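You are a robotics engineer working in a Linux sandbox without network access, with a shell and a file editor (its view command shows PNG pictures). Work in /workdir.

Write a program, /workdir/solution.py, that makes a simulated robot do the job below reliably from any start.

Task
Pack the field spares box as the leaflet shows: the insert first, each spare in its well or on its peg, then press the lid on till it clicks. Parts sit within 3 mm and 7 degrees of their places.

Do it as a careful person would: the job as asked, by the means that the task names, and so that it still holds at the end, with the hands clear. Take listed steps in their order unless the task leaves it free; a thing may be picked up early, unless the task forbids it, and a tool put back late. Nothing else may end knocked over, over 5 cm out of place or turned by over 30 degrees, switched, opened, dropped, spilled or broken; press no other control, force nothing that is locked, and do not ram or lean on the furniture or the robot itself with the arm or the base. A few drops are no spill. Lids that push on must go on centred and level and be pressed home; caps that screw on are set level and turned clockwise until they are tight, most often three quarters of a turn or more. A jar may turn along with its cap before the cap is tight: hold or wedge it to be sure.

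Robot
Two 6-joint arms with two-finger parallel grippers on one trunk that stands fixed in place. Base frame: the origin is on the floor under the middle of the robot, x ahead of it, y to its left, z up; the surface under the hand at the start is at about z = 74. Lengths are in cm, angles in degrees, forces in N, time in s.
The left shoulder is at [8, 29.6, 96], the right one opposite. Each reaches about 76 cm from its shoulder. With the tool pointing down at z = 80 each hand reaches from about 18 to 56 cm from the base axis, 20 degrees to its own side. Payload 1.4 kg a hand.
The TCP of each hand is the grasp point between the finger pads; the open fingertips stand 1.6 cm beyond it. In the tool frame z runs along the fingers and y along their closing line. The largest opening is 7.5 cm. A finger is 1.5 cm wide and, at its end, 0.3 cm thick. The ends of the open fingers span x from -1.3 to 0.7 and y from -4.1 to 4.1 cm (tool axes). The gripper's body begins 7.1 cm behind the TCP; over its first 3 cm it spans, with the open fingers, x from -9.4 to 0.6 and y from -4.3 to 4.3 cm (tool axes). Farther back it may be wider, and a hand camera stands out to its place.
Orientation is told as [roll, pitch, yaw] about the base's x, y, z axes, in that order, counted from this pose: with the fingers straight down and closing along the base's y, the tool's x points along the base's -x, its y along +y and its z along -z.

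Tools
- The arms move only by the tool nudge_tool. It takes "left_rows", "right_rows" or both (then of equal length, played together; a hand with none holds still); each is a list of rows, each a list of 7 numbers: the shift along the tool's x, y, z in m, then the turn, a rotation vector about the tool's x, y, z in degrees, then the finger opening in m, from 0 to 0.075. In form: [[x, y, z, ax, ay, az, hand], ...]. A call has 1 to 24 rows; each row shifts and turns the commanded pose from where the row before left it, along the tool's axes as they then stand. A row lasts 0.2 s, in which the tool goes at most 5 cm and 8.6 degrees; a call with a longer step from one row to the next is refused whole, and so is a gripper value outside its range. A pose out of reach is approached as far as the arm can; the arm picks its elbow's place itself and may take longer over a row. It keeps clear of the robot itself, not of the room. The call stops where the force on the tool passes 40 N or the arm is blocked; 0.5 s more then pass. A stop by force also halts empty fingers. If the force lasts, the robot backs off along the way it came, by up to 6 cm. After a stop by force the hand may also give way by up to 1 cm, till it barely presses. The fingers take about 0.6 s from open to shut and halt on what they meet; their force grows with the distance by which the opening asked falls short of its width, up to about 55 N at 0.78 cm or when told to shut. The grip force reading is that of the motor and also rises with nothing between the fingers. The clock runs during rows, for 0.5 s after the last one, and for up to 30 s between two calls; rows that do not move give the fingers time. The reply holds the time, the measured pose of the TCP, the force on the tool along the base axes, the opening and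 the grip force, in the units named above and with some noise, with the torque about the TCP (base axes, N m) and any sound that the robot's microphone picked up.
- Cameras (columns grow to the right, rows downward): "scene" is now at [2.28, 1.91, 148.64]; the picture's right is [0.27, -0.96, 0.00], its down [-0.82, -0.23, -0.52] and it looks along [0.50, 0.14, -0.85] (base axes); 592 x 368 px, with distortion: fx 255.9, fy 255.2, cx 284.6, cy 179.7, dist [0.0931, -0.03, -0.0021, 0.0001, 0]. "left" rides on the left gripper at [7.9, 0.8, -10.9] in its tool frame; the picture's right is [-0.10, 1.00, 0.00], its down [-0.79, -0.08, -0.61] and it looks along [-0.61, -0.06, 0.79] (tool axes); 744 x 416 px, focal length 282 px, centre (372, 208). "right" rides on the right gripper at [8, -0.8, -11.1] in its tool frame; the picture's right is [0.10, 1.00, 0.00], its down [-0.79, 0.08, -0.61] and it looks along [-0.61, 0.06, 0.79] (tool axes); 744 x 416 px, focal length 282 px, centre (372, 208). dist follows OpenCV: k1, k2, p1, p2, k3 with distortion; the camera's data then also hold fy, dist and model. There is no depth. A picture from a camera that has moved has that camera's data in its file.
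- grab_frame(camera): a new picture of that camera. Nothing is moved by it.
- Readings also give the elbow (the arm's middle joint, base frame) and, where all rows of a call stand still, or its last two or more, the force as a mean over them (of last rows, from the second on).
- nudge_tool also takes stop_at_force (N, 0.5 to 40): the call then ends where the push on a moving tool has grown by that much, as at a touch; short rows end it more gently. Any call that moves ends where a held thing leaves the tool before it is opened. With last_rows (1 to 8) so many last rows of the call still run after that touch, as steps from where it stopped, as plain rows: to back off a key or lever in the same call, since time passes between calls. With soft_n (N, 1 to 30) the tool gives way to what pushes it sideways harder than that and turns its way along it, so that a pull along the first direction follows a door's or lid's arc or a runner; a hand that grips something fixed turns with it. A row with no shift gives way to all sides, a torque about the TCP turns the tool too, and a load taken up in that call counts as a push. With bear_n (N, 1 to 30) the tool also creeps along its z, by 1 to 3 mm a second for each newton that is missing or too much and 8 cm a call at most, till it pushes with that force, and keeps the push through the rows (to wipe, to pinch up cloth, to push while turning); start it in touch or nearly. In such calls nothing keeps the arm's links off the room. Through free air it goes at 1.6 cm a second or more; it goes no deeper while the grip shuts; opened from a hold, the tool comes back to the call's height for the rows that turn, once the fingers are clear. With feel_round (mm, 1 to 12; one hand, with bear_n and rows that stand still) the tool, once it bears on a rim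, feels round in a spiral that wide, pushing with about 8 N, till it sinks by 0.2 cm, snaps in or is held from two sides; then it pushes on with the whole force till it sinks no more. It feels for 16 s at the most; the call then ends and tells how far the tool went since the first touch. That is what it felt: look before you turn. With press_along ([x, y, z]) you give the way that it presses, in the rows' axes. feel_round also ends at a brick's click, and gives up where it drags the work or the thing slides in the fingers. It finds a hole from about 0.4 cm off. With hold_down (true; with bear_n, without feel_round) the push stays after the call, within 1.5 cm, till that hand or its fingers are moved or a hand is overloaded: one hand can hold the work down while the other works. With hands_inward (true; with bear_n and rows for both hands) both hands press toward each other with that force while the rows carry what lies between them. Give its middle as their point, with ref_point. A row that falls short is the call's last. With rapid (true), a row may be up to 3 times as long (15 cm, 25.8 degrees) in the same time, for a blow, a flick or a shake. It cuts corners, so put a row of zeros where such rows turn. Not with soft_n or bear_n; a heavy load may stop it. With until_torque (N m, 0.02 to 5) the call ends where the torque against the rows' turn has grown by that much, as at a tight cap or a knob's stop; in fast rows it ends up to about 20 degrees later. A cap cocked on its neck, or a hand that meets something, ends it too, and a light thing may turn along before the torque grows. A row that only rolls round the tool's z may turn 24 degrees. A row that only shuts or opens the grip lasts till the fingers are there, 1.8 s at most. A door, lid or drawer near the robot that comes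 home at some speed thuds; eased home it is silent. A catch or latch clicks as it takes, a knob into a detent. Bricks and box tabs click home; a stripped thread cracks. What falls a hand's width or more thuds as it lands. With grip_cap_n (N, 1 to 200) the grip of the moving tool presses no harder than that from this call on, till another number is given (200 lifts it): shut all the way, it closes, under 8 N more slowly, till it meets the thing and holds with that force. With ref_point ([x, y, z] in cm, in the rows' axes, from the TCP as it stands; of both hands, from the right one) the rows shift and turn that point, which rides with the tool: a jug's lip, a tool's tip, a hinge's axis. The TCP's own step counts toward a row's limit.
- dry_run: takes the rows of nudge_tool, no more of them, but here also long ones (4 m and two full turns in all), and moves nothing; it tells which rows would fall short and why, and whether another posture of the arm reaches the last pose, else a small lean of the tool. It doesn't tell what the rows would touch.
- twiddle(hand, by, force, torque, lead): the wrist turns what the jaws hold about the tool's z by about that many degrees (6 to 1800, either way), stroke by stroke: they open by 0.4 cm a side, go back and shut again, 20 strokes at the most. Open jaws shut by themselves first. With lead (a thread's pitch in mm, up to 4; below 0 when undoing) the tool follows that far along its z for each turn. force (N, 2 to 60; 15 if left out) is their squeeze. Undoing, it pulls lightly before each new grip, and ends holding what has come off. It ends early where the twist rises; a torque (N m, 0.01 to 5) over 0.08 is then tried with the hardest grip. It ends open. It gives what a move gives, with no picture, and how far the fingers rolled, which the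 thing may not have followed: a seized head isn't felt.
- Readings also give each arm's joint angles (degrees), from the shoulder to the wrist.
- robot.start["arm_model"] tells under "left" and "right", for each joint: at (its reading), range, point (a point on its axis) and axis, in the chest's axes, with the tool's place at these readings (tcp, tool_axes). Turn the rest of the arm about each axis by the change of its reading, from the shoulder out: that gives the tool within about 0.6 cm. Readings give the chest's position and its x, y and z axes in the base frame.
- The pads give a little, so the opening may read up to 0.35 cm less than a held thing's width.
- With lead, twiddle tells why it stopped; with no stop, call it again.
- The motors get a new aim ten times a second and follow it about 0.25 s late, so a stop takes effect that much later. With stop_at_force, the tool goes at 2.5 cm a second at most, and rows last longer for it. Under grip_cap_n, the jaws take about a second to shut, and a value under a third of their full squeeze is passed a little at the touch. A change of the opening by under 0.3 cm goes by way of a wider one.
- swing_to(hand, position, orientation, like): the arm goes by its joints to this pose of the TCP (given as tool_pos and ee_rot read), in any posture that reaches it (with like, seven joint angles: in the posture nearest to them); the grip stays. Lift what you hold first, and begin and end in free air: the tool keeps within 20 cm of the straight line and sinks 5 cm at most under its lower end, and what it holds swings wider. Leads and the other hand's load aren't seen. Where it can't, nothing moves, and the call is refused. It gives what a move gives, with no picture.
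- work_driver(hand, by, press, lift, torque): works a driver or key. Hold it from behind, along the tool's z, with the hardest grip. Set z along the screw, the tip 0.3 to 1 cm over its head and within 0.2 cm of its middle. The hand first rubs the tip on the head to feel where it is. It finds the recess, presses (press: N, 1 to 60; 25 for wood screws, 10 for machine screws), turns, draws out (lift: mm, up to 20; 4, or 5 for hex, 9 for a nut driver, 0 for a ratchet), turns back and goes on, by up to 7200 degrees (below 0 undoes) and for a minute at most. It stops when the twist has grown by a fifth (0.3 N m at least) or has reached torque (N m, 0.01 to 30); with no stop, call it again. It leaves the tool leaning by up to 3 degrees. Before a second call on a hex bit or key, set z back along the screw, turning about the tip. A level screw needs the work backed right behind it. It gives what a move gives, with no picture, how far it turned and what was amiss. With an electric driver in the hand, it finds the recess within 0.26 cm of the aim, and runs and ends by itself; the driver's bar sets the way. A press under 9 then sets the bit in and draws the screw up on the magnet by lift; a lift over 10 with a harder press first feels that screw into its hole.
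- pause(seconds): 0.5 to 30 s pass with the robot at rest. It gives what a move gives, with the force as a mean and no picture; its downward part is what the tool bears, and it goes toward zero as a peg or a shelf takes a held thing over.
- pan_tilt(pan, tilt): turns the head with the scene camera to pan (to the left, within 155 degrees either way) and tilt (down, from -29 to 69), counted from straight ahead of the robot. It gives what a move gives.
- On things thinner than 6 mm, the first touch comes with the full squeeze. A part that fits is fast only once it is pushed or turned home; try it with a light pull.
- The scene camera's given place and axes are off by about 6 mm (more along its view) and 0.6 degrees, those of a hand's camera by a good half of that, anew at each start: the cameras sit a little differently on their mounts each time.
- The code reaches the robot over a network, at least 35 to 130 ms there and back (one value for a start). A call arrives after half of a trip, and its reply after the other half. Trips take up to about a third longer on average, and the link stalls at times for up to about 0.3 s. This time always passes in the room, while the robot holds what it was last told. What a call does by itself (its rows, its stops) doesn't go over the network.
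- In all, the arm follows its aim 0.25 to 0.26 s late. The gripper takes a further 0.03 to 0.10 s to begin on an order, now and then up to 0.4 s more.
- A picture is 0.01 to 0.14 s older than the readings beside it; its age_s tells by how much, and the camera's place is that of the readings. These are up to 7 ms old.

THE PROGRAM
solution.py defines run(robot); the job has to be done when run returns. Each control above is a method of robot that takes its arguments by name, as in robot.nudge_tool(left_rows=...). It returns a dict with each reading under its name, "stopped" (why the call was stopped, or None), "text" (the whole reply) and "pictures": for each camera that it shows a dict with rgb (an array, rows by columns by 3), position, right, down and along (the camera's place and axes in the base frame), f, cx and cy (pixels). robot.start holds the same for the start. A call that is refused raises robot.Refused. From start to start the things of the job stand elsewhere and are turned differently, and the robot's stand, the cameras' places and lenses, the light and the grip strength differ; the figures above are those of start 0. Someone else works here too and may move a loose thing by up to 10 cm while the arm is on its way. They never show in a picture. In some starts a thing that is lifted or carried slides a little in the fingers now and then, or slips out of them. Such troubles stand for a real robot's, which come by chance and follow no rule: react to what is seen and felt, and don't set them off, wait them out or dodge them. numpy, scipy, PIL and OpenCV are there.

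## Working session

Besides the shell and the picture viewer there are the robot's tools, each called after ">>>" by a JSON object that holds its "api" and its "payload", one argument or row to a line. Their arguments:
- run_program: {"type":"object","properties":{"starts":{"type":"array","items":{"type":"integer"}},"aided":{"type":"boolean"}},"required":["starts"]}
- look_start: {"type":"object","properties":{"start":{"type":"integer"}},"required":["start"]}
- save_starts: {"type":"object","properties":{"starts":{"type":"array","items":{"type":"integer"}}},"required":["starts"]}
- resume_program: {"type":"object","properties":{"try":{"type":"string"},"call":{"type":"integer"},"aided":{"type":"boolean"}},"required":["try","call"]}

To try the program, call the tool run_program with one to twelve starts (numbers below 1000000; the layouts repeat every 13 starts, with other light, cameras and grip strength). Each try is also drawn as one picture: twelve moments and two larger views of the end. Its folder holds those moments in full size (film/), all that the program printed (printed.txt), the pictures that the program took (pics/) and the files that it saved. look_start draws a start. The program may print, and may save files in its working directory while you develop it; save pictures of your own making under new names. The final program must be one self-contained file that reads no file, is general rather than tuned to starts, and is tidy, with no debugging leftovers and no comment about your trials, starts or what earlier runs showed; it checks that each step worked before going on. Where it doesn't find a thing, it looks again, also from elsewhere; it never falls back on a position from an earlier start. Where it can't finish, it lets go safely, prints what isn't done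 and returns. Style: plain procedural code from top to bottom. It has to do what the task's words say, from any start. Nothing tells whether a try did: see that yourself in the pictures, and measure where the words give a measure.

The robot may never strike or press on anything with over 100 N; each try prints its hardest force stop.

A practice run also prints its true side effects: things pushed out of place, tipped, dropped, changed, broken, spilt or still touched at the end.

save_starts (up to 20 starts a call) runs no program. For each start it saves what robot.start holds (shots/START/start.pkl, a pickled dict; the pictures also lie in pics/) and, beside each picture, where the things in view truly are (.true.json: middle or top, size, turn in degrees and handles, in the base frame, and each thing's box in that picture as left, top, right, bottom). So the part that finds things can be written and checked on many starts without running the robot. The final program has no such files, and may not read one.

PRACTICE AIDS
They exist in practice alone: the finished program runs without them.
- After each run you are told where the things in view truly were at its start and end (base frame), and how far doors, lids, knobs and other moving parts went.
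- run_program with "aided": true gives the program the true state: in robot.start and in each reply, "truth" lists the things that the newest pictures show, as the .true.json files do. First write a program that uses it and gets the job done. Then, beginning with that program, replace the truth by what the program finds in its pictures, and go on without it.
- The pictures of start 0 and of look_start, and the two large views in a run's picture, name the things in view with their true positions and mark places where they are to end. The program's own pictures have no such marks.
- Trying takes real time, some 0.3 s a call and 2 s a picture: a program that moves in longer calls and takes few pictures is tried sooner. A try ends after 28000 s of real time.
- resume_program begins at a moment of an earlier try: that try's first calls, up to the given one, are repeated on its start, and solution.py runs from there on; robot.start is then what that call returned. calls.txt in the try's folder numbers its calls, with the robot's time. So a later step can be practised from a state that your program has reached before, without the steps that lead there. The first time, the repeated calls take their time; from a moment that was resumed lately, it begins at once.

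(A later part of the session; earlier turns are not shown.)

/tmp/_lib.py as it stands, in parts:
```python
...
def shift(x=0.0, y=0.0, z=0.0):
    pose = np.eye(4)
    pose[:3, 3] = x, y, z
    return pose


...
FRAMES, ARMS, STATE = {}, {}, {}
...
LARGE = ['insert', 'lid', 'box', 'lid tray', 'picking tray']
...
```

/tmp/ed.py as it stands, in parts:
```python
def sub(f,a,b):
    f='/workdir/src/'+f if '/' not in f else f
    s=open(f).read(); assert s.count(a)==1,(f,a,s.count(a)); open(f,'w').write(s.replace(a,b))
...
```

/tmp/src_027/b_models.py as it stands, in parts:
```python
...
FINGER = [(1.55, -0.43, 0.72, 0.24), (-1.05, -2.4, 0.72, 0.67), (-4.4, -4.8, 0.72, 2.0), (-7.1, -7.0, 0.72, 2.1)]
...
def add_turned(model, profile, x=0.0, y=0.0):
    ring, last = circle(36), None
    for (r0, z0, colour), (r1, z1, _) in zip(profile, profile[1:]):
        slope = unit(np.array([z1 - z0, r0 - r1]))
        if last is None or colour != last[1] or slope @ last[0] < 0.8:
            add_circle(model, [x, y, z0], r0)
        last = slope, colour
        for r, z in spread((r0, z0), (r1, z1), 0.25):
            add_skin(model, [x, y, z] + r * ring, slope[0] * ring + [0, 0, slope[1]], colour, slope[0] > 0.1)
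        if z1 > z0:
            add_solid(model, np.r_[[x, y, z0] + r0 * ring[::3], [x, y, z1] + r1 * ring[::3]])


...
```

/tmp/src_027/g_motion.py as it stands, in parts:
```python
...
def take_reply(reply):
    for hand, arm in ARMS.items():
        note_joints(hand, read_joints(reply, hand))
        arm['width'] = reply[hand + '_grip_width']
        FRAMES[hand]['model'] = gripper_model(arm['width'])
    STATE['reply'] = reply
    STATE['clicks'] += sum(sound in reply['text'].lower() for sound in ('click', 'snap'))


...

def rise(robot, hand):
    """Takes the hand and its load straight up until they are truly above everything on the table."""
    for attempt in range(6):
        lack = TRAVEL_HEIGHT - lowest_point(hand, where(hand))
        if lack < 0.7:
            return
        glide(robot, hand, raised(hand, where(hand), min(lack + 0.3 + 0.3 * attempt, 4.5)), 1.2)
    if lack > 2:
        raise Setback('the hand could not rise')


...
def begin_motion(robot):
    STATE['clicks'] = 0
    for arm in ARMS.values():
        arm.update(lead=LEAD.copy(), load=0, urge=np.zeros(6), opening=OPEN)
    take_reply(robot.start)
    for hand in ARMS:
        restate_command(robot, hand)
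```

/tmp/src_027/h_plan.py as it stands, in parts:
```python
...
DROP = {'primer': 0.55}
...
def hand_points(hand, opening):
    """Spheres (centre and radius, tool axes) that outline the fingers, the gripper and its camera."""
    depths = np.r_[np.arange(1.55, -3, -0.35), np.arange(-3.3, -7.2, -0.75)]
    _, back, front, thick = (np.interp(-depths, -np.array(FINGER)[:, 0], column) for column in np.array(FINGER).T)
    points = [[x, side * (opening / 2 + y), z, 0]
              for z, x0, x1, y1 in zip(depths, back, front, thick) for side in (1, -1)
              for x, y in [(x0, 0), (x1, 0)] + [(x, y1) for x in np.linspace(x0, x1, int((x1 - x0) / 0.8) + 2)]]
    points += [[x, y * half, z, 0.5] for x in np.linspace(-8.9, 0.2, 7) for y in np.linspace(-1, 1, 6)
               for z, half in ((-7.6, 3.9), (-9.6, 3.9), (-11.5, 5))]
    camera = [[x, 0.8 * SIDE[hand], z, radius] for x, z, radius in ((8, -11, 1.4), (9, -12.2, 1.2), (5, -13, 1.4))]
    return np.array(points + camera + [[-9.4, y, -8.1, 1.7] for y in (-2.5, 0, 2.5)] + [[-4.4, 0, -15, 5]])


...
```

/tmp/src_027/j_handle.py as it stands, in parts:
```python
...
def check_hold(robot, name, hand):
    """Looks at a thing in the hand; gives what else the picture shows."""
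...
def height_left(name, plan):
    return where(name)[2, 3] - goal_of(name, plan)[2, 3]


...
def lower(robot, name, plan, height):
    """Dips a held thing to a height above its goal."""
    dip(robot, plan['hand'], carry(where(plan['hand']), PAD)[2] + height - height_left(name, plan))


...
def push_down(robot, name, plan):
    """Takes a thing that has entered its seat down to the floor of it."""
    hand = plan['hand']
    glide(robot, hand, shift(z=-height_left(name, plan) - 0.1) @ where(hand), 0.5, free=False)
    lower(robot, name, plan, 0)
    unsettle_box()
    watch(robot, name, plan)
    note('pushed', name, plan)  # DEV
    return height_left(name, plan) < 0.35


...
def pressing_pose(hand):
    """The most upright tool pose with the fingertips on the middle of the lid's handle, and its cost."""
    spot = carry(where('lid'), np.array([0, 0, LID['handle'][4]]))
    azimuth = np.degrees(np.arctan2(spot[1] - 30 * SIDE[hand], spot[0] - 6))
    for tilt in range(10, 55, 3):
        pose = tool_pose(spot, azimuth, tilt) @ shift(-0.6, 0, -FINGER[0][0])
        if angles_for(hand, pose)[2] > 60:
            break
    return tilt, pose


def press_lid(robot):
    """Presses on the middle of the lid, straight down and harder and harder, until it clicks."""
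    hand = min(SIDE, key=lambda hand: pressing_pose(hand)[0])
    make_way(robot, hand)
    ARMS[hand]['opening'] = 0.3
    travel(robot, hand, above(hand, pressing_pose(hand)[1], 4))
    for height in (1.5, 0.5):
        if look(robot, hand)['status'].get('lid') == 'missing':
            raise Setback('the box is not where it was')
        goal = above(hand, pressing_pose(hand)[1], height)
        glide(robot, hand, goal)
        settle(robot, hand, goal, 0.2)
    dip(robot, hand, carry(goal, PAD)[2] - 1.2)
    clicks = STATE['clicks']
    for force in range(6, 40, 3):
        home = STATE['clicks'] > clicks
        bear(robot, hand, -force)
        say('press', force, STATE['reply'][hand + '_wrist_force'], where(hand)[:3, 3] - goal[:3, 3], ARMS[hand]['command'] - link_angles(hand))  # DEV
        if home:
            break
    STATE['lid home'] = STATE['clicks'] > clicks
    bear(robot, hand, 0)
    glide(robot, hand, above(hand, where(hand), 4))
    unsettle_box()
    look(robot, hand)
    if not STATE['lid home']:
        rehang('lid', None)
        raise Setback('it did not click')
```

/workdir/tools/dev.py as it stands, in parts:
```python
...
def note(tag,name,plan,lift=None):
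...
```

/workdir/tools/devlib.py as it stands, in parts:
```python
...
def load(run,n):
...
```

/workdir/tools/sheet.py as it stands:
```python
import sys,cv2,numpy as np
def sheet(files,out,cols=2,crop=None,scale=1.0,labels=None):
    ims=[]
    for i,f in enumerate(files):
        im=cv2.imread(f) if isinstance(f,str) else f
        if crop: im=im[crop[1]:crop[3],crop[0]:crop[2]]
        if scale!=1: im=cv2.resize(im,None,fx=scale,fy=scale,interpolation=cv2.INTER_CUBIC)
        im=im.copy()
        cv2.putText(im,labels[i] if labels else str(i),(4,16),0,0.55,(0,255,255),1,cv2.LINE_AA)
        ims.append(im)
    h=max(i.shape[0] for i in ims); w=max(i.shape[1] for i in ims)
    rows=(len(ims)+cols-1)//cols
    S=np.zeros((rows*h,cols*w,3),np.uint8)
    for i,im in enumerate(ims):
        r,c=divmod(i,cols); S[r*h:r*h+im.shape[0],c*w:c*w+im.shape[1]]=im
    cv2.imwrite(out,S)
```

```bash
cd /workdir; cat src/c_filter.py src/d_vision.py
```

```text
# ---------------------------------------------------------------- the estimate
# Frames hang on one another: a thing on the room, on the box or on a hand; a
# hand on its arm's foot; a camera on its hand. Each has six error states, and
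# each arm sixteen more: joint offsets, flex under its weight and gear play.

ARM_SPREAD = np.r_[1, 1, 1, 3, 3, 4, [0.3] * 4, [0.05] * 6]
ARM_USUAL = np.r_[[0.0] * 6, 0.2, 0.3, 0.35, 0.5, 0.18, 0.07, 0.05, 0.07, 0.13, 0.1]
WOBBLE = np.diag(np.r_[[0.04] * 3, np.radians([0.12] * 3)] ** 2)
STATES = 200
FRAMES, ARMS, STATE = {}, {}, {}


def doubt(across, up, tilt, yaw, axes=np.eye(4)):
    """The covariance of a pose, from its standard deviations in the given axes."""
    factor = adjoint(axes) * np.r_[across, across, up, np.radians([tilt, tilt, yaw])]
    return factor @ factor.T


def room_axes(pose):
    """The room's axes at a pose's origin, as seen from that pose."""
    return inverse(pose) @ shift(*pose[:3, 3])


def set_frame(name, parent, pose, cov, **more):
    """Places a frame anew, forgetting what was known of it."""
    if name not in FRAMES:
        first = 2 * len(ARM_SPREAD) + 6 * len(FRAMES)
        FRAMES[name] = dict(states=slice(first, first + 6))
    FRAMES[name].update(more, parent=parent, pose=pose)
    own = FRAMES[name]['states']
    STATE['cov'][own] = STATE['cov'][:, own] = 0
    STATE['cov'][own, own] = cov


def is_lost(name):
    """Whether a frame's place is unknown, or that of one it hangs on."""
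    return name is not None and (name not in FRAMES or FRAMES[name].get('lost') or is_lost(FRAMES[name]['parent']))


def loosen(name, cov):
    own = FRAMES[name]['states']
    STATE['cov'][own, own] += cov


def rehang(name, parent):
    """Hangs a frame on another parent without moving it or losing what is known."""
    pose, slope = between(parent, name)
    change = np.eye(STATES)
    change[FRAMES[name]['states']] = slope
    STATE['cov'] = change @ STATE['cov'] @ change.T
    FRAMES[name].update(parent=parent, pose=pose)


def joint_errors(hand, joints, lag):
    """How each of an arm's states adds to its joint angles."""
    tool, axes, points = arm_chain(hand, joints)
    weight_at = carry(tool, np.array([2.0, 0, -11]))
    lever = np.einsum('ij,ij->i', axes, np.cross(weight_at - points, [0, 0, -1])) / [1, 40, 25, 10, 10, 1]
    return np.c_[np.eye(6), np.diag(lever)[:, 1:5], -np.diag(np.r_[np.clip(lag[0] / 0.3, -1, 1), lag[1:]])]


def note_joints(hand, joints):
    """Takes in a reading. The part of the arm's error that follows no rule fades as it moves or is led anew."""
    arm, own = ARMS[hand], FRAMES[hand]['states']
    lag = arm['command'] - joints
    kept = np.exp(-np.linalg.norm(joints - arm['joints']) / 25 - np.linalg.norm(lag - arm['lag']) / 12)
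    STATE['cov'][own] *= kept
    STATE['cov'][:, own] *= kept
    loosen(hand, WOBBLE * (1 - kept ** 2))
    FRAMES[hand]['pose'] = as_pose(kept * as_step(FRAMES[hand]['pose']))
    arm.update(joints=joints, lag=lag, effect=joint_errors(hand, joints, lag), chain=None)


def locate(name):
    """A frame's pose in the room, and its twist for a change of each state."""
    if name is None:
        return np.eye(4), np.zeros((6, STATES))
    frame = FRAMES[name]
    pose, slope = locate(frame['parent'])
    if name in ARMS:
        arm = ARMS[name]
        if arm['chain'] is None:
            tool, axes, points = arm_chain(name, arm['joints'] + arm['effect'] @ arm['errors'])
            arm['chain'] = tool, np.radians(np.c_[np.cross(points, axes), axes].T) @ arm['effect']
        slope[:, arm['states']] = adjoint(pose) @ arm['chain'][1]
        pose = pose @ arm['chain'][0]
    pose = pose @ frame['pose']
    slope[:, frame['states']] = adjoint(pose)
    return pose, slope


def where(name):
    return locate(name)[0]


def between(first, second):
    """The second frame as seen from the first, and its step for a change of each state."""
    (pose_a, slope_a), (pose_b, slope_b) = locate(first), locate(second)
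    return inverse(pose_a) @ pose_b, adjoint(inverse(pose_b)) @ (slope_b - slope_a)


def learn(slope, information, pull):
    """Kalman update by a measurement of one relative pose, given in information form."""
    cov = STATE['cov']
    gain = cov @ slope.T @ np.linalg.inv(information @ slope @ cov @ slope.T + np.eye(6))
    change = gain @ pull
    cov = cov - gain @ information @ slope @ cov
    STATE['cov'] = (cov + cov.T) / 2
    for frame in FRAMES.values():
        frame['pose'] = frame['pose'] @ as_pose(change[frame['states']])
    for arm in ARMS.values():
        arm.update(errors=arm['errors'] + change[arm['states']], chain=None)


def read_tool(reply, hand):
    pose = shift(*reply[hand + '_tool_pos'])
    pose[:3, :3] = Rotation.from_euler('xyz', reply[hand + '_ee_rot'], degrees=True).as_matrix()
    return pose @ DOWN


def read_joints(reply, hand):
    """The joint angles that agree best with the coarse reading of them and with the reading of the tool's pose."""
    joints, pose = np.delete(reply[hand + '_joint angles'], 2), read_tool(reply, hand)
    tool, axes, points = arm_chain(hand, joints)
    weights = 1 / np.r_[[0.012] * 3, np.radians([0.04] * 3)]
    slope = np.radians(np.c_[np.cross(axes, tool[:3, 3] - points), axes]) * weights
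    miss = np.r_[pose[:3, 3] - tool[:3, 3], as_step(pose @ inverse(tool))[3:]] * weights
    return joints + np.linalg.solve(slope @ slope.T + np.eye(6) / 0.035 ** 2, slope @ miss)


def read_camera(picture):
    pose = shift(*picture['position'])
    pose[:3, :3] = Rotation.from_matrix(np.transpose([picture['right'], picture['down'], picture['along']])).as_matrix()
    return pose


def begin_estimate(start):
    FRAMES.clear()
    STATE.update(cov=np.zeros((STATES, STATES)), random=np.random.default_rng(0))
    for k, hand in enumerate(SIDE):
        tool = read_tool(start, hand)
        joints, own = read_joints(start, hand), slice(k * len(ARM_SPREAD), (k + 1) * len(ARM_SPREAD))
        mount = inverse(tool) @ read_camera(start['pictures'][hand])
        ARMS[hand] = dict(states=own, errors=ARM_USUAL.copy(), joints=joints, command=joints, lag=0)
        STATE['cov'][own, own] = np.diag(ARM_SPREAD ** 2)
        set_frame(hand + ' foot', None, np.eye(4), doubt(0.5, 0.5, 0.4, 0.2, shift(6, 30 * SIDE[hand], 96)))
        set_frame(hand, hand + ' foot', np.eye(4), WOBBLE, model=gripper_model(start[hand + '_grip_width']))
        set_frame(hand + ' camera', hand, mount, doubt(0.25, 0.6, 0.35, 0.35))
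        note_joints(hand, joints)


# ---------------------------------------------------------------- fitting models to a picture

GAMMA = 2.3


def colour_maps(image):
    """For each colour, how well every pixel has it (0 to 1). Glare bleaches green and blue, and turns orange yellow."""
    hue, saturation, value = cv2.split(cv2.cvtColor(np.clip(image / 255, 0, 1), cv2.COLOR_RGB2HSV))
    maps = [np.zeros_like(hue)]
    for middle, half, dullest, richest, darkest, brightest in COLOURS:
        outside = [(np.abs((hue - middle + 180) % 360 - 180) - half) / (0.6 * half),
                   (dullest - saturation) / (0.3 * dullest + 0.05), (saturation - richest) / 0.15,
                   (darkest - value) / 0.15, (value - brightest) / 0.2]
        maps.append(np.clip(1 - np.max(outside, axis=0), 0, 1))
    glare = 0.6 * ((value > 0.75) & (saturation < 0.2))
    for colour in (GREEN, BLUE):
        maps[colour] = np.maximum(maps[colour], glare)
    maps[ORANGE] = np.maximum(maps[ORANGE], 0.7 * ((value > 0.92) & (hue < 62) & (saturation > 0.08)))
    return [colour_map.astype(np.float32) for colour_map in maps]


def prepare(camera, picture):
    """Undistorts a picture and maps its edges (as doubled angles, at three blurs) and its colours."""
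    lens = np.array([[picture['f'], 0, picture['cx'] - 0.5],
                     [0, picture.get('fy', picture['f']), picture['cy'] - 0.5], [0, 0, 1]])
    rgb = np.asarray(picture['rgb'], np.float32)
    if 'dist' in picture:
        maps = cv2.initUndistortRectifyMap(lens, np.array(picture['dist'], float), None, lens, rgb.shape[1::-1], cv2.CV_32F)
        rgb = cv2.remap(rgb, *maps, cv2.INTER_CUBIC, borderMode=cv2.BORDER_REPLICATE)
    image = cv2.GaussianBlur(rgb, (0, 0), 0.6)
    dx, dy = cv2.Scharr(image, -1, 1, 0) / 32, cv2.Scharr(image, -1, 0, 1) / 32
    xx, yy, xy = (dx * dx).sum(2), (dy * dy).sum(2), (dx * dy).sum(2)
    faint = np.hypot(1.5 * np.sqrt(np.median(xx + yy)), 0.04 * image.mean(2)).astype(np.float32)
    edges = np.dstack([xx - yy, 2 * xy]) / (xx + yy + faint ** 2 + 0.1)[..., None]
    return dict(camera=camera + ' camera', image=image, faint=faint, focal=np.diag(lens)[:2], centre=lens[:2, 2],
                edges=[edges] + [cv2.GaussianBlur(edges, (0, 0), blur) for blur in (1.2, 2.5)],
                colours=colour_maps(image), light=cv2.GaussianBlur((rgb.clip(0) / 255) ** GAMMA, (0, 0), 0.6))


def project(shot, points):
    return points[..., :2] / np.maximum(points[..., 2:], 0.1) * shot['focal'] + shot['centre']


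def sample(image, pixels, method=cv2.INTER_LINEAR):
    """Values at an array (rows by columns by 2) of pixel positions; zero outside the picture."""
    return cv2.remap(image, pixels.astype(np.float32), None, method)


def in_picture(shot, points, border=3):
    pixels = project(shot, points)
    last = np.array(shot['image'].shape[1::-1]) - 1
    return (points[..., 2] > 2) & (pixels > border).all(-1) & (pixels < last - border).all(-1)


def blocked(model, eye, points, grow):
    """Which points lie in or behind a model's solids, seen from eye (all in the model's axes)."""
    rays = points - eye
    nearest = np.clip(rays @ (model['middle'] - eye) / (rays * rays).sum(1), 0, 1)
    near = np.linalg.norm(eye + nearest[:, None] * rays - model['middle'], axis=1) < model['radius'] + 0.3
    result = np.zeros(len(points), bool)
    if near.any():
        normals, offsets = model['planes'][..., :3], model['planes'][..., 3] - grow
        approach = np.tensordot(rays[near], normals, (1, 2)) + 1e-9
        meets = -(normals @ eye + offsets) / approach
        enters = np.where(approach < 0, meets, 0).max(2)
        result[near] = (enters < np.where(approach > 0, meets, 1).min(2).clip(max=1)).any(1)
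    return result


def scenery(shot, without=()):
    """The models that may hide something, each with its pose in the camera's axes."""
    back = inverse(where(shot['camera']))
    return [(frame['model'], back @ where(name)) for name, frame in FRAMES.items()
            if 'model' in frame and name not in without and not is_lost(name)]


def crease_points(creases, eye):
    """Where creases show from the eye, and which do. Close up, a rounded one is sharp only as an outline."""
    first, second, sight = creases[:, 6:9], creases[:, 9:], eye - creases[:, :3]
    facing_first, facing_second = (first * sight).sum(1, keepdims=True), (second * sight).sum(1, keepdims=True)
    radius = np.linalg.norm(first, axis=1, keepdims=True)
    outward = unit(np.abs(facing_second) * first + np.abs(facing_first) * second)
    sharp = (facing_first * facing_second <= 0)[:, 0] | (radius[:, 0] < 0.003 * np.linalg.norm(sight, axis=1))
    return creases[:, :3] - first - second + radius * outward, sharp


def shown_points(shot, model, pose, others, most):
    """A model's edge points and colour spots that show at this pose, and how many edge points could."""
    eye, skin = inverse(pose)[:3, 3], model['skin']
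    sight = unit(eye - skin[:, :3])
    facing = (sight * skin[:, 3:6]).sum(1)
    limb = skin[:, 7] * (np.abs(facing) < 0.087 * np.linalg.norm(sight[:, :2], axis=1)) > 0
    places, sharp = crease_points(model['creases'], eye)
    edges = np.r_[np.c_[model['creases'][:, :6], places][sharp],
                  np.c_[skin[limb, :3], unit(np.cross(skin[limb, 3:6], sight[limb])), skin[limb, :3]]]
    spots = skin[(facing > 0.35) & (skin[:, 6] != ANY)]
    edges, spots = edges[::len(edges) // (2 * most) + 1], spots[::len(spots) // (most // 4) + 1]
    points = np.r_[edges[:, :3], spots[:, :3]]
    bare = ~blocked(model, eye, points, -0.01)
    seen = carry(pose, points)
    shown = bare & in_picture(shot, seen)
    for other, other_pose in others:
        if shown.any():
            camera = inverse(other_pose)
            shown[shown] = ~blocked(other, camera[:3, 3], carry(camera, seen[shown]), 0.1)
    return edges[shown[:len(edges)]], spots[shown[len(edges):]], bare[:len(edges)].sum()


def outlook(shot, group, pose, others=(), most=400):
    """What a group of models, each with its pose in the group, shows at this pose (camera axes)."""
    placed = [(model, pose @ inside) for model, inside in group]
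    points, directions, spots, colours, could = [], [], [], [], 0
    for k, (model, inside) in enumerate(group):
        edge, spot, bare = shown_points(shot, *placed[k], [*others, *placed[:k], *placed[k + 1:]], most)
        points.append(carry(inside, edge[:, 6:]))
        directions.append(edge[:, 3:6] @ inside[:3, :3].T)
        spots.append(carry(inside, spot[:, :3]))
        colours.append(spot[:, 6].astype(int))
        could += bare
    points, directions = np.vstack(points), np.vstack(directions)
    pixels = project(shot, carry(pose, points))
    du, dv = unit(project(shot, carry(pose, points + 0.01 * directions)) - pixels).T
    return dict(points=points, pixels=pixels, normals=np.c_[dv, -du], doubled=np.c_[dv * dv - du * du, -2 * du * dv],
                spots=np.vstack(spots), colours=np.concatenate(colours), share=len(points) / max(1, could))


def pixel_slopes(shot, pose, points, normals):
    """How far each edge point moves across its edge, in pixels, for a small step of the model."""
    seen = carry(pose, points)
    across = normals * shot['focal'] / seen[:, 2:]
    push = np.c_[across, -(across * seen[:, :2]).sum(1) / seen[:, 2]] @ pose[:3, :3]
    return np.c_[push, np.cross(points, push)]


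def edge_scores(shot, view, pose, steps, blur):
    """How well the model's edges lie on the picture's after each of these steps."""
    keep = slice(None, None, len(view['points']) // 100 + 1)
    points = view['points'][keep]
    moved = points + steps[:, None, :3] + np.cross(steps[:, None, 3:], points)
    return (sample(shot['edges'][blur], project(shot, carry(pose, moved))) * view['doubled'][keep]).sum(2).mean(1)


def colour_scores(shot, view, pose, shifts):
    """How well the picture has the model's colours after each of these shifts."""
    total, weight = np.zeros(len(shifts)), 1e-9
    for colour in set(view['colours']):
        spots = view['spots'][view['colours'] == colour]
        pixels = project(shot, carry(pose, spots[::len(spots) // 16 + 1] + shifts[:, None]))
        worth = min(len(spots), 6) * (2 if colour < PALE else 1)
        total += worth * sample(shot['colours'][colour], pixels).mean(1)
        weight += worth
    return total / weight


def rough_step(shot, view, pose, cov):
    """The likeliest of many random steps of the model, narrowed down from coarse to fine."""
    slopes = pixel_slopes(shot, pose, view['points'], view['normals'])
    stiffness = slopes.T @ slopes / len(slopes)
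    vagueness = np.sqrt(np.trace(stiffness @ cov))
    best, unlikely = np.zeros(6), np.linalg.inv(cov)
    for blur, width, count in ((2, np.inf, 5000), (2, 5, 1000), (1, 2, 500)):
        if vagueness > (6 if width == np.inf else width / 2):
            narrowed = np.linalg.inv(unlikely + stiffness / width ** 2)
            steps = np.r_[[best], best + STATE['random'].normal(size=(count, 6)) @ np.linalg.cholesky(narrowed).T]
            scores = edge_scores(shot, view, pose, steps, blur) - 0.003 * ((steps @ unlikely) * steps).sum(1)
            best = steps[scores.argmax()]
    return best


def nearest_edges(shot, view, reach):
    """For each edge point, how far along its normal the picture's edge lies, and whether there is one.
    It is sought in linear light, where blur does not shift it toward the dark side."""
    offsets = np.arange(-reach - 1, reach + 1.01, 0.5)
    normals = view['normals']
    line = view['pixels'][:, None] + offsets[:, None] * normals[:, None]
    along = normals[:, None, ::-1] * [1, -1]
    profile = sum(sample(shot['light'], line + k * along, cv2.INTER_CUBIC) for k in (-0.8, 0, 0.8)) / 3
    profile *= 255 / GAMMA * profile.mean(1, keepdims=True).clip(0.002) ** (1 / GAMMA - 1)
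    faint = sample(shot['faint'], line).mean(1, keepdims=True) + 0.3
    strength = np.linalg.norm(profile[:, 2:] - profile[:, :-2], axis=2) / faint
    before, here, after = strength[:, :-2], strength[:, 1:-1], strength[:, 2:]
    aligned = (sample(shot['edges'][0], line[:, 2:-2]) * view['doubled'][:, None]).sum(2)
    merit = (here >= before) & (here > after) & (aligned > 0.2)
    merit = merit * np.minimum(here, 4) * np.exp(-2 * (offsets[2:-2] / reach) ** 2)
    pick = np.arange(len(merit)), merit.argmax(1)
    between_samples = (before - after)[pick] / np.minimum((before - 2 * here + after)[pick], -1e-6) / 4
    return offsets[2:-2][pick[1]] + between_samples.clip(-0.5, 0.5), merit[pick] > 0


def fit(shot, group, pose, cov, others):
    """Fits a group of models to the picture, from a pose (camera axes) known to within cov. None if too little shows."""
    cov = cov + np.eye(6) * 1e-9
    view = outlook(shot, group, pose, others)
    if len(view['points']) < 12:
        return None
    step = rough_step(shot, view, pose, cov)
    for reach in (4, 2.5, 1.5):
        now = pose @ as_pose(step)
        view = outlook(shot, group, now, others)
        if len(view['points']) < 12:
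            return None
        gaps, found = nearest_edges(shot, view, reach)
        slopes = pixel_slopes(shot, now, view['points'], view['normals'])
        wanted = gaps + slopes @ step
        distinct = len(np.unique(view['pixels'] // 4, axis=0))
        worth = min(distinct, 40) / len(gaps) / 0.4 ** 2
        for _ in range(4):
            weights = worth * found / (1 + ((wanted - slopes @ step) / (0.3 * reach)) ** 2)
            information, pull = slopes.T @ (weights[:, None] * slopes), slopes.T @ (weights * wanted)
            step = np.linalg.solve(cov @ information + np.eye(6), cov @ pull)
    misses = wanted - slopes @ step
    return dict(view, pose=pose @ as_pose(step), information=information, pull=pull, distinct=distinct,
                misses=misses, found=found, slopes=slopes, weights=weights, wanted=wanted, step=step,  # DEV
                surprise=step @ np.linalg.solve(cov, step), edge_match=np.mean(found / (1 + (misses / 0.8) ** 4)),
                colour_match=colour_scores(shot, view, now, np.zeros((1, 3)))[0])
```

```bash
cd /workdir; cat src/e_seeing.py src/f_finding.py; cat /tmp/ed.py; cat tools/plan_test.py; cat tools/sum.py
```

```text
# ---------------------------------------------------------------- keeping track of things

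PAD = np.array([0.1, 0.0, 1.3])
SLIDE = np.diag(np.r_[0.35, 0.02, 0.6, np.radians([1, 7, 3])] ** 2)


def things():
    """The things whose places are known, the large ones first and the trays last."""
    names = [name for name, frame in FRAMES.items() if 'kind' in frame and not is_lost(name)]
    return sorted(names, key=lambda name: (name.endswith('tray'), -FRAMES[name]['model']['radius']))


def held_by(hand):
    return [name for name in things() if FRAMES[name]['parent'] == hand]


def slack(name):
    """The covariance of how a thing may have shifted: in the fingers, in its seat or on the table."""
    frame = FRAMES[name]
    if frame['parent'] in ARMS:
        at_pads = adjoint(inverse(frame['pose']) @ shift(*PAD))
        return at_pads @ SLIDE @ at_pads.T
    if frame['parent'] is None:
        return doubt(0.5, 0.02, 0.1, 4, room_axes(frame['pose']))
    return doubt(0.12, 0.05, 0.3, 0.5) if name in LARGE else doubt(0.1, 0.25, 7, 10)


def fit_frames(shot, names, extra=0):
    """Fits these frames' models as one rigid group, from where they are believed to be."""
    pose, slope = between(shot['camera'], names[0])
    group = [(FRAMES[name]['model'], between(names[0], name)[0]) for name in names]
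    result = fit(shot, group, pose, slope @ STATE['cov'] @ slope.T + extra, scenery(shot, names))
    return result and dict(result, slope=slope)


def shows(result, held):
    return result is not None and (result['share'] > 0.4 or result['distinct'] >= (20 if held else 45))


def credit(result, held):
    """How well a fit's edges match; nothing if it is too far from what was expected or has the wrong colours."""
    if not shows(result, held) or result['surprise'] > (12 if held else 25):
        return 0
    return result['edge_match'] * (result['colour_match'] > 0.3 or result['edge_match'] > 0.7 or len(result['spots']) < 6)


def follow(shot, name):
    """Finds a thing again, in its place or clearly shifted from it, and learns from it.
    Gives 'seen', or 'missing' if it should have shown plainly, else 'hidden'."""
    result, held = fit_frames(shot, [name]), FRAMES[name]['parent'] in ARMS
    shot['fits'][name] = result  # DEV
    if not shows(result, held):
        return 'hidden'
    plain, match = result['share'] > 0.65 or result['distinct'] > 100, credit(result, held)
    if match < 0.7 and (name in LARGE or result['pose'][2, 3] < 35):
        shifted = fit_frames(shot, [name], slack(name))
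        if credit(shifted, held) > max(0.5 if plain else 0.65, (match + 0.2) * (match > 0.4)):
            result, match = shifted, credit(shifted, held)
            shot['fits'][name] = result  # DEV
            loosen(name, slack(name))
    if match <= 0.4:
        return 'missing' if plain else 'hidden'
    trust = 0.02 if name.endswith('tray') else 1
    learn(result['slope'], trust * result['information'], trust * result['pull'])
    return 'seen'


def find_fingers(shot, hand):
    """Learns from the empty fingers how the camera sits on the hand."""
    result = fit_frames(shot, [hand])
    shot['fits'][hand] = result  # DEV
    if result and result['edge_match'] > 0.5 and result['surprise'] < 40:
        learn(result['slope'], result['information'] / 4, result['pull'] / 4)


def find_bearings(shot):
    """While a camera's aim is still vague, sets it roughly by all that it shows."""
    names = [name for name in things() if FRAMES[name]['parent'] not in ARMS]
    if names:
        slope = between(shot['camera'], names[0])[1][3:]
        if np.trace(slope @ STATE['cov'] @ slope.T) > np.radians(2.5) ** 2:
            result = fit_frames(shot, names)
            if not result or result['edge_match'] < 0.35 or result['distinct'] < 100:
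                return False
            learn(result['slope'], result['information'] / 50, result['pull'] / 50)
    return True


def digest(camera, picture):
    """Updates the estimate by a picture; the shot that comes back tells what was seen in it."""
    shot = dict(prepare(camera, picture), status={})
    shot['fits'] = {}  # DEV
    if camera not in ARMS:
        set_frame(shot['camera'], None, read_camera(picture), doubt(0.4, 0.9, 0.5, 0.5))
    elif not held_by(camera):
        find_fingers(shot, camera)
    shot['aimed'] = find_bearings(shot)
    if shot['aimed']:
        for name in things():
            shot['status'][name] = follow(shot, name)
    return shot


def look(robot, camera):
    return digest(camera, robot.grab_frame(camera=camera)['pictures'][camera])


# ---------------------------------------------------------------- searching a picture for things

LARGE = ['insert', 'lid', 'box', 'lid tray', 'picking tray']
SPARES = ['pot', 'oil', 'reel', 'primer', 'filter 1', 'filter 2', 'nut 1', 'nut 2', 'sprocket']
BENCH = (48, 5), (24, 60)
LEAST_RATING = {'picking tray': 0.6, 'box': 0.9, 'nut': 1.15}


def kind_of(name):
    return name.rstrip(' 12')


def grid(centre, half, step):
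    """Points a step apart on a level rectangle."""
    xs, ys = (c + step * np.arange(-round(h / step), round(h / step) + 1) for c, h in zip(centre, half))
    return np.dstack(np.meshgrid(xs, ys)).reshape(-1, 2)


def covers(name, point, margin=0.0):
    """Whether a point lies over a known thing's footprint."""
    if name not in things():
        return False
    inside = carry(inverse(where(name)), np.r_[point[:2], TABLE])
    return (np.abs(inside[:2]) < FRAMES[name]['model']['size'][:2] / 2 + margin).all()


def ground(kind, point):
    """The height at which a thing of this kind would stand there."""
    if kind == 'box' or kind.endswith('tray'):
        return TABLE
    if kind not in LARGE and covers('insert', point):
        return where('insert')[2, 3] + INSERT['top']
    on_tray = covers('lid tray', point) or covers('picking tray', point)
    return TABLE + TRAY_FLOOR * (on_tray or (kind in LARGE and 'lid tray' not in things()))


def rests(kind, step, lying):
    """The poses in which a thing may rest on the origin, about a step apart at its rim."""
    model, pose = MODELS[kind], np.eye(4)
    if lying:
        pose = shift(z=model['size'][0] / 2) @ turn('y', 90) @ turn('z', 90) @ shift(*-model['middle'])
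    whole = 360 if lying else model['symmetry']
    count = int(np.radians(whole) * model['radius'] / step / 1.5) + 1
    return [turn('z', whole * k / count) @ pose for k in range(count)]


def guesses(shot, kind, area, lying):
    """Poses within an area (centre and half sizes) where the picture has a thing's colours and outline, best first."""
    model, camera = MODELS[kind], where(shot['camera'])
    tile, blur, farthest = (10, 2, 150) if kind in LARGE else (5, 1, 48)
    found, jitter = [], np.array([0.5, 0.5, 0, 0, 0, 0.75 / model['radius']])
    for spot in grid(*area, tile):
        spot = np.r_[spot, ground(kind, spot)]
        seen = inverse(camera) @ shift(*spot)
        if not in_picture(shot, seen[:3, 3], -20) or seen[2, 3] > farthest:
            continue
        step = 2 * blur * seen[2, 3] / shot['focal'][0]
        steps = np.pad(grid((0, 0), (tile / 2, tile / 2), step), ((0, 0), (0, 4)))
        for rest in rests(kind, step, lying):
            view = outlook(shot, [(model, rest)], seen, most=100)
            colours = colour_scores(shot, view, seen, steps[:, :3])
            if view['share'] < 0.5 or colours.max() < 0.25:
                break
            likely = np.nonzero(colours > colours.max() - 0.35)[0]
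            scores = edge_scores(shot, view, seen, steps[likely], blur) + 0.15 * colours[likely]
            if scores.max() > 0.25:
                best = np.repeat(likely[np.argsort(-scores)[:6]], 30)
                finer = steps[best] + STATE['random'].uniform(-step, step, (len(best), 6)) * jitter
                scores = edge_scores(shot, view, seen, finer, blur - 1) + 0.15 * colours[best]
                found.append((scores.max(), shift(*spot) @ as_pose(finer[scores.argmax()]) @ rest, spot[2]))
    for _, pose, level in sorted(found, key=lambda entry: -entry[0]):
        ray = pose[:3, 3] - camera[:3, 3]
        yield shift(*ray / ray[2] * (ground(kind, pose[:3, 3]) - level)) @ pose


def is_free(kind, pose):
    """Whether no known thing is where this one would be."""
    middle = carry(pose, MODELS[kind]['middle'])
    for name in things():
        other = FRAMES[name]['model']
        if name in LARGE:
            packing = name != 'lid' and kind not in LARGE and FRAMES['insert']['parent'] == 'box'
            taken = name.endswith('tray') == kind.endswith('tray') and covers(name, middle, 0.5) and not packing
        else:
            gap = np.linalg.norm(carry(where(name), other['middle']) - middle)
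            taken = kind not in LARGE and gap < 0.45 * (other['size'][0] + MODELS[kind]['size'][0])
        if taken:
            return False
    return True


def rating(result):
    return result['edge_match'] + result['colour_match'] / 2 if result else 0


def candidates(shot, kind, area, lying):
    """A few different guesses at a thing, each fitted to the picture and rated."""
    model, camera, tried, rated = MODELS[kind], inverse(where(shot['camera'])), [], []
    for pose in guesses(shot, kind, area, lying):
        if len(tried) == 6:
            break
        apart = [as_step(inverse(other) @ pose) for other in tried]
        if is_free(kind, pose) and all(np.linalg.norm(step[:3]) > 0.3 * model['radius']
                                       or (kind != 'nut' and np.linalg.norm(step[3:]) > 1) for step in apart):
            tried.append(pose)
            spread_of_guess = (0.6, 0.2, 0.3, 3) if kind in LARGE else (0.15, 0.1, 5 * lying, 8)
            result = fit(shot, [(model, np.eye(4))], camera @ pose, doubt(*spread_of_guess, room_axes(pose)), scenery(shot))
            if result and result['share'] > 0.5:
                rated.append(dict(result, kind=kind, guess=pose, rating=rating(result)))
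    return rated


def take_up(shot, name, candidate):
    """Enters a thing that has been found into the estimate."""
    kind, pose = candidate['kind'], candidate['guess']
    set_frame(name, None, pose, doubt(3, 0.04, 0.1 if lean(pose) < 45 else 5, 15, room_axes(pose)),
              model=MODELS[kind], kind=kind, lost=False)
    learn(between(shot['camera'], name)[1], candidate['information'], candidate['pull'])
    shot['status'][name] = 'seen'


def search(shot, names, area=BENCH, lying=False, leniency=0.0):
    """Searches a picture for those of these things that are lost and takes up the ones it is sure of."""
    lost = [name for name in names if is_lost(name)]
    kinds = sorted(set(map(kind_of, lost))) if shot['aimed'] else []
    rated = [candidate for kind in kinds for candidate in candidates(shot, kind, area, lying)]
    for candidate in sorted(rated, key=lambda candidate: -candidate['rating']):
        kind = candidate['kind']
        wanted = [name for name in lost if kind_of(name) == kind and is_lost(name)]
        if wanted and candidate['rating'] > LEAST_RATING.get(kind, 1.0) - leniency and is_free(kind, candidate['guess']):
            take_up(shot, wanted[0], candidate)
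def sub(f,a,b):
    f='/workdir/src/'+f if '/' not in f else f
    s=open(f).read(); assert s.count(a)==1,(f,a,s.count(a)); open(f,'w').write(s.replace(a,b))
def between(f,a,b,new):
    f='/workdir/src/'+f if '/' not in f else f
    s=open(f).read(); assert s.count(a)==1,(f,a,s.count(a)); i=s.index(a); j=s.index(b,i+1) if b else len(s); open(f,'w').write(s[:i]+new+s[j:])
exec(open('/workdir/tools/lib.py').read())
def setup(s):
    d=pickle.load(open(f'shots/{s}/start.pkl','rb')); begin_estimate(d)
    TH=layout_truth(s); place_truth(TH)
    for n,(k,T,t) in truth_things(TH).items():
        if t['tilt']>45: FRAMES[n]['pose']=shift(*t['centre'][:2],74)@turn('z',t['yaw'])@rests(k,9,True)[0]
for s in map(int,sys.argv[1:]):
    setup(s); t0=time.time(); txt=str(len(things())); moves=0
    for n in ['insert',*SPARES,'lid']:
        if is_lost(n): txt+=' '+n+':absent'; continue
        txt+=' '+n[:3]+':'
        for k in range(4):
            try: p=plan_next(n,[])
            except Setback: txt+='NONE'; par,seat,_=seat_of(n); FRAMES[n]['pose']=where(par)@seat; break
            txt+=f"{p['hand'][0]}{p['tilt']}{'H'*(p['style'][3]>2)}/{p['cost']:.0f}"+('' if p['parent'] else f"({p['target'][0,3]:.0f},{p['target'][1,3]:.0f})>"); FRAMES[n]['pose']=p['target']; moves+=1
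            if p['parent']: rehang(n,p['parent']); break
    print(s,f'{time.time()-t0:.0f}s',moves,txt,flush=True)
import sys,re
for run in sys.argv[1:]:
    print('##',run); cur=None; rows=[]
    for l in open(f'/workdir/runs/{run}/printed.txt'):
        m=re.match(r'\[(\d+) (\d+)s\] (\S+)(.*)',l)
        if m and m[3]=='=====':
            t=re.match(r' (.*?) (left|right) (-?\d+) (\d+) cost (\S+) open \S+ \[\s*(\S+)\s+(\S+)\s+\S+\s*\] -> (\w+)',m[4])
            cur=dict(h=f"{m[1]:>4} {t[1]} {t[2][0]}{t[3]} c{t[5]} ({float(t[6]):.0f},{float(t[7]):.0f})>{t[8][:3]}",n=int(m[1]),l=0,d=0,x=[]); rows.append(cur)
        elif cur is None:
            if not m: print(l.strip()[:150])
        elif m and m[3]=='lined': cur['l']+=1
        elif m and m[3]=='dipped': cur['d']+=1
        elif m and m[3]=='gripped': cur['h']+=' w'+m[4].split()[0]
        elif m and m[3]=='TEXT': cur['x'].append(re.sub(r'; the commanded pose.*','',m[4].replace('None','').strip())[:70])
        elif m and m[3]=='FOUND': cur['x'].append('FOUND'+' '.join(m[4].split()[:3]))
        elif not m: cur['x'].append(re.sub(r'Setback with the [^:]*:','!!',l.strip())[:90])
        if m: last=int(m[1])
    for a,b in zip(rows,rows[1:]+[dict(n=last)]): print(a['h'],f"calls {b['n']-a['n']}",f"L{a['l']} D{a['d']}" if a['l'] else '',' | '.join(a['x']))
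```

```bash
cd /workdir; export OMP_NUM_THREADS=1 OPENBLAS_NUM_THREADS=1; python3 - <<'E'
import pickle
L=pickle.load(open('runs/027_start15/calls.pkl','rb'))
import collections
c=collections.Counter(str(r[3].get('heard')) for r in L); print(c)
print([k for k in L[5][3].keys()])
for r in L:
    if r[3].get('heard'): print(r[0], r[3]['heard'], [l for l in r[3]['text'].split('\n') if 'snap' in l])
E
cat tools/lib.py | head -20
(python3 tools/plan_test.py 0 1 2 3 4 5 6 > /tmp/plan_before_a.txt &  python3 tools/plan_test.py 7 8 9 10 11 12 > /tmp/plan_before_b.txt; wait); cat /tmp/plan_before_?.txt
```

```text
Counter({'None': 1303, 'snap': 1})
['stopped', 'text', 'clock', 'left_tool_pos', 'left_ee_rot', 'left_wrist_force', 'left_moment', 'left_grip_width', 'left_gripper_force', 'left_joint angles', 'left_elbow', 'right_tool_pos', 'right_ee_rot', 'right_wrist_force', 'right_moment', 'right_grip_width', 'right_gripper_force', 'right_joint angles', 'right_elbow', 'chest position', 'chest axes', 'head pan, tilt', 'truth']
988 snap ['heard: snap']
import glob,pickle,sys,time,os
os.chdir('/workdir')
_src=''.join(open(f).read() for f in sorted(glob.glob('src/[a-x]_*.py')))
open('/tmp/_lib.py','w').write(_src)
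exec(compile(_src,'/tmp/_lib.py','exec'))
sys.path.insert(0,'/workdir/tools')
from sheet import sheet
np.set_printoptions(precision=2,suppress=True,linewidth=190)
KIND={'field spares box':'box','moulded insert':'insert','starter cord reel':'reel','fuel filter':'filter','mixing oil shot':'oil','gear grease pot':'pot','fuel primer':'primer','rim sprocket':'sprocket','long cover nut':'nut','spares box lid':'lid'}
def truth_things(truth):
    out={}
    for t in truth:
        if t['name'] in KIND:
            k=KIND[t['name']]; n=k if k not in('nut','filter') else k+(' 2' if k+' 1' in out else ' 1')
            out[n]=(k,shift(t['centre'][0],t['centre'][1],t['foot_top_z'][0])@turn('z',t['yaw']),t)
    return out
def cmd_pose(c):
    T=shift(*c[0]); T[:3,:3]=c[1]; return T
def replay_state(d):
    for h in SIDE:
0 10s 15 14 ins:l16/1 pot:r53/12(43,20)>l36/5 oil:l42/7 ree:l36/9 pri:r53/6(33,-0)>l8/0 fil:l0/3 fil:r24/8(28,-5)>l0/5 nut:l0/5 nut:r0/7(28,0)>l0/4 spr:l24/5 lid:l36/5
1 9s 15 14 ins:l16/3 pot:r42/7(33,20)>l-8/2 oil:r16/7(33,-0)>l24/4 ree:l36/6 pri:r30/6(33,15)>l8/2 fil:l30/6 fil:l30/8 nut:l8/4 nut:l55/61(33,-0)>l0/3 spr:l0/4 lid:l36/7
2 9s 15 14 ins:l16/1 pot:l36/5 oil:r0/5(33,0)>l16/2 ree:l36/7 pri:l8/0 fil:l0/3 fil:l16/7 nut:r30/9(33,0)>l0/4 nut:r51/9(38,5)>l0/3 spr:l42/18(38,-0)>l16/4 lid:l36/5
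3 8s 15 14 ins:l8/1 pot:l57/7(28,5)>l-8/2 oil:l30/3 ree:l30/6 pri:r47/5(28,5)>l8/0 fil:r24/7(33,-10)>l16/4 fil:r30/8(28,-5)>l0/4 nut:r36/7 nut:r24/7 spr:l16/3 lid:l36/5
4 8s 16 14 ins:l16/2 pot:l36/6(28,0)>l-8/2 oil:l8/1 ree:l36/7 pri:l55H/20(38,10)>l8/1 fil:l16/4 fil:r59/9(33,-0)>l0/4 nut:l8/4 nut:l0/3 spr:r24/7(38,0)>l16/4 lid:l53/7(28,-5)>l0/1
5 8s 16 14 ins:l8/1 pot:l-8/2 oil:l30/4 ree:r8/9(28,-15)>l30/6 pri:r24/4(38,-0)>l8/0 fil:l24/4 fil:r8/7(28,-10)>l8/4 nut:r53/9(38,-0)>l8/4 nut:r16/7 spr:l47/10(38,-5)>l16/3 lid:l36/5
6 8s 12 14 ins:l24/3 pot:l-8/6 oil:l30/5 ree:l47/9 pri:l30/9 fil:l36/10 fil:l30/8 nut:l36/7 nut:l8/3 spr:l16/6 lid:l51/11(28,-10)>l16/6
7 8s 15 14 ins:l8/2 pot:r0/5(28,-0)>l-8/2 oil:r36/6(33,10)>l0/3 ree:l36/6 pri:r53/9(38,-0)>l8/3 fil:l57/14(38,-5)>l30/5 fil:l30/8 nut:l8/5 nut:l0/3 spr:l16/4 lid:l36/7
8 8s 15 14 ins:l16/2 pot:l51/14 oil:r8/6(33,-15)>l24/3 ree:r47/11(33,-15)>l30/6 pri:l16/1 fil:l36/8(28,-10)>l8/3 fil:r0/8(28,-10)>l8/5 nut:l24/7 nut:l24/6 spr:l30/6 lid:l30/4
9 9s 15 14 ins:l8/1 pot:l42/8 oil:r55/9(33,15)>l16/2 ree:l36/6 pri:r-36/6(28,-5)>l8/1 fil:l24/6 fil:r53/10(33,-10)>l16/5 nut:l8/5 nut:r53/15(33,5)>l0/3 spr:l0/5 lid:l36/5
10 7s 12 14 ins:l0/2 pot:r36/5 oil:r24/3 ree:r30/6 pri:r16/1 fil:r8/3 fil:l42/11 nut:l24/5 nut:l24/5 spr:r47/10(33,-10)>l16/4 lid:l30/5
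11 10s 16 14 ins:l0/2 pot:r24/5(28,15)>l-8/1 oil:l30/8 ree:r8/8(28,-0)>l0/5 pri:r53/7(38,-5)>l24/2 fil:r59H/18(33,-15)>l24/4 fil:l24/6 nut:r0/7(33,-5)>l8/4 nut:l30/5 spr:r24/7 lid:l30/5
12 5s 12 14 ins:l16/1 pot:l36/5 oil:l24/3 ree:l42/10 pri:l16/1 fil:l0/5 fil:l8/5 nut:l16/7 nut:l0/4 spr:r53/17(38,-0)>l16/5 lid:l42/6
```

```bash
cd /workdir; export OMP_NUM_THREADS=1 OPENBLAS_NUM_THREADS=1; python3 - <<'E'
exec(open('/tmp/ed.py').read())
sub('g_motion.py',"""    STATE['clicks'] += sum(sound in reply['text'].lower() for sound in ('click', 'snap'))
""","""    STATE['clicked'] |= any(sound in reply['text'].lower() for sound in ('click', 'snap'))
""")
sub('g_motion.py',"STATE['clicks'] = 0","STATE['clicked'] = False")
sub('j_handle.py',"""    rise(robot, hand)
    check_hold(robot, name, hand)
    note('lifted'""","""    rise(robot, hand)
    check_hold(robot, name, hand)
    STATE['clicked'] = False
    note('lifted'""")
sub('j_handle.py',"""    clicks = STATE['clicks']
    for force in range(6, 40, 3):
        home = STATE['clicks'] > clicks
        bear""","""    for force in range(6, 31, 3):
        home = STATE['clicked'] and force > 20
        bear""")
sub('j_handle.py',"STATE['lid home'] = STATE['clicks'] > clicks","STATE['lid home'] = STATE['clicked']")
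sub('j_handle.py',"shift(-0.6, 0, -FINGER[0][0])","shift(-0.8, 0, -FINGER[0][0])")
sub('j_handle.py',"return height_left(name, plan) < 0.35","return height_left(name, plan) < (0.35 if name in LARGE or name in DROP else 0.6)")
sub('h_plan.py',"""    points = [[x, side""","""    back -= 0.4 * (depths < 0)
    points = [[x, side""")
sub('b_models.py',"if z1 > z0:","if z1 > z0 + 0.1:")
sub('e_seeing.py',"if match < 0.7 and (name in LARGE or result['pose'][2, 3] < 35):","if match < 0.7 and (name in LARGE or result['pose'][2, 3] < 35) and (plain or result['distinct'] >= 20):")
E
cp -r src /tmp/src_tmp1
(python3 tools/plan_test.py 0 1 2 3 4 5 6 > /tmp/plan_a.txt &  python3 tools/plan_test.py 7 8 9 10 11 12 > /tmp/plan_b.txt; wait); cat /tmp/plan_?.txt; cat /tmp/t12.py; python3 /tmp/t12.py 027_start15 027_start16 027_start18 027_start19 | cut -c1-170 | head -50
```

```text
0 9s 15 14 ins:l16/1 pot:r55/13(38,-0)>l36/7 oil:l42/7 ree:l47/9 pri:r53/6(33,-0)>l16/1 fil:l-8/2 fil:r16/6(33,-5)>l8/3 nut:l8/2 nut:r0/7(28,0)>l0/4 spr:l24/5 lid:l36/5
1 8s 15 14 ins:l16/3 pot:r42/6(33,20)>l-8/2 oil:r16/7(33,10)>l30/4 ree:l36/8 pri:r30/6(33,15)>l16/3 fil:l36/4 fil:l30/5 nut:l8/3 nut:l55H/25(33,-0)>l0/3 spr:l16/4 lid:l36/7
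2 7s 15 14 ins:l16/1 pot:l36/7 oil:r0/5(33,0)>l24/2 ree:l36/8 pri:l16/1 fil:l-8/2 fil:l16/3 nut:r30/6(33,-5)>l8/2 nut:r51/9(28,0)>l0/3 spr:l53/12(38,0)>l16/4 lid:l36/5
3 8s 15 14 ins:l8/1 pot:l57/7(28,5)>l-8/2 oil:l30/4 ree:l36/7 pri:r47/5(33,-10)>l16/1 fil:r24/6(33,-5)>l-8/3 fil:r30/6(33,-5)>l8/3 nut:r36/5 nut:r24/7 spr:l16/3 lid:l36/5
4 9s 16 14 ins:l16/4 pot:l36/7 oil:l8/1 ree:l47/9(28,-5)>l0/5 pri:l55/18(38,-5)>l24/2 fil:l-8/2 fil:r59/8(33,-5)>l8/3 nut:l0/2 nut:l30/4 spr:r24/6(33,0)>l0/3 lid:l51/7(28,0)>l0/1
5 9s 16 14 ins:l0/2 pot:l-8/2 oil:l42/4(38,-0)>l8/0 ree:r8/8(28,-5)>l0/5 pri:l30/5 fil:l-8/4 fil:r30/3 nut:r53/8(38,-5)>l16/3 nut:r-8/8(33,-15)>l30/5 spr:l51/8(33,-5)>l0/3 lid:l36/5
6 7s 12 14 ins:l24/3 pot:l-8/5 oil:l36/6 ree:l47/9 pri:l30/10 fil:l36/5 fil:l30/5 nut:l36/5 nut:l8/3 spr:l0/5 lid:l51/11(28,-5)>l16/6
7 8s 15 14 ins:l8/2 pot:r0/5(28,-0)>l-8/2 oil:r36/7(33,5)>l0/3 ree:l36/7 pri:r53/10(38,-0)>l8/3 fil:l59/10(38,-5)>l36/4 fil:l30/5 nut:l8/3 nut:l0/3 spr:l16/5 lid:l36/7
8 8s 15 14 ins:l16/2 pot:l51/14 oil:r8/5(33,-10)>l24/2 ree:r47/11(33,15)>l-8/7 pri:l16/1 fil:l36/8(33,0)>l0/3 fil:r0/6(33,0)>l8/3 nut:l16/4 nut:l30/6 spr:l30/6 lid:l30/4
9 9s 16 14 ins:l8/2 pot:l42/7 oil:r55/7(33,10)>l8/1 ree:r36/8(33,10)>l0/5 pri:r-40/6(33,-15)>l24/2 fil:l-8/2 fil:r53/8(33,-0)>l8/3 nut:l30/5 nut:r53/17(38,-5)>l30/5 spr:l0/5 lid:l36/5
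10 7s 14 14 ins:l0/2 pot:r36/7 oil:r24/2 ree:r24/8(33,-0)>l0/5 pri:r16/1 fil:r8/3 fil:l47/7(38,-20)>r8/3 nut:l24/4 nut:l30/5 spr:r51/8(33,0)>l0/3 lid:l30/5
11 9s 16 14 ins:l0/2 pot:r24/5(28,5)>l-8/1 oil:l42/5(28,-10)>l8/1 ree:r8/8(28,-0)>l0/5 pri:r53/8(38,-5)>l24/2 fil:l59/10(33,-15)>l30/4 fil:l24/4 nut:l36/7 nut:l36/6 spr:r24/7 lid:l30/5
12 5s 12 14 ins:l16/1 pot:l36/7 oil:l24/3 ree:l47/11 pri:l16/1 fil:l-8/3 fil:l8/3 nut:l16/4 nut:l0/4 spr:r53/17(38,-0)>l16/4 lid:l42/6
exec(open('/workdir/tools/devlib.py').read())
import re
for run in sys.argv[1:]:
    ns=[int(m[1]) for l in open(f'runs/{run}/printed.txt') for m in [re.match(r'\[(\d+) \d+s\] press',l)] if m]
    ns=[n for n in ns if n<ns[0]+12]
    L={e[0]:e for e in pickle.load(open(f'runs/{run}/calls.pkl','rb'))}
    d=load(run,max(n for n in devs(run) if n<ns[0])); h='left' if L[ns[0]][2].get('left_rows') else 'right'; o=[]
    for k in ns:
        ARMS[h]['command']=L[k][4][h]; note_joints(h,read_joints(L[k][3],h)); T=where(h)
        p=carry(inverse(where('lid'))@T,np.array([.72,0,1.55]))-[0,0,2.7]
        o.append(f"{L[k][3][h+'_wrist_force'][2]:.0f}N:({p[0]*10:.0f},{p[1]*10:.0f},{p[2]*10:.1f})t{np.degrees(np.arccos(-T[2,2])):.0f}")
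    x=(inverse(where('lid'))@T)[:2,0]
    print(run,h,'toolx in lid',x.round(1),*o)
027_start15 left toolx in lid [0.1 1. ] 7N:(1,1,0.4)t16 8N:(0,1,0.7)t16 10N:(0,1,0.7)t16 14N:(-0,2,0.8)t16 16N:(-0,2,0.9)t16 18N:(-1,2,1.0)t16 21N:(-1,3,-0.2)t16 25N:(-0,
027_start16 left toolx in lid [-0.6  0.8] 4N:(-2,-1,0.5)t10 7N:(-2,-1,0.4)t10 9N:(-2,-1,0.4)t10 10N:(-2,-1,0.2)t10 14N:(-1,-1,0.2)t10 18N:(-2,-0,-0.1)t10 19N:(-2,-1,-1.3)
027_start18 left toolx in lid [-0.6  0.8] 6N:(-1,1,0.7)t10 5N:(-2,0,0.8)t10 9N:(-2,0,0.6)t10 10N:(-2,0,0.6)t10 12N:(-2,0,0.3)t10 16N:(-2,1,0.1)t10 21N:(-2,0,-1.1)t10 22N:
027_start19 left toolx in lid [-0.9  0.2] 6N:(-4,2,0.2)t21 7N:(-5,2,-0.0)t21 9N:(-5,2,-0.4)t21 12N:(-6,4,-0.7)t21 16N:(-7,3,-1.2)t21 17N:(-7,5,-2.5)t21 20N:(-9,3,-4.0)t21
```

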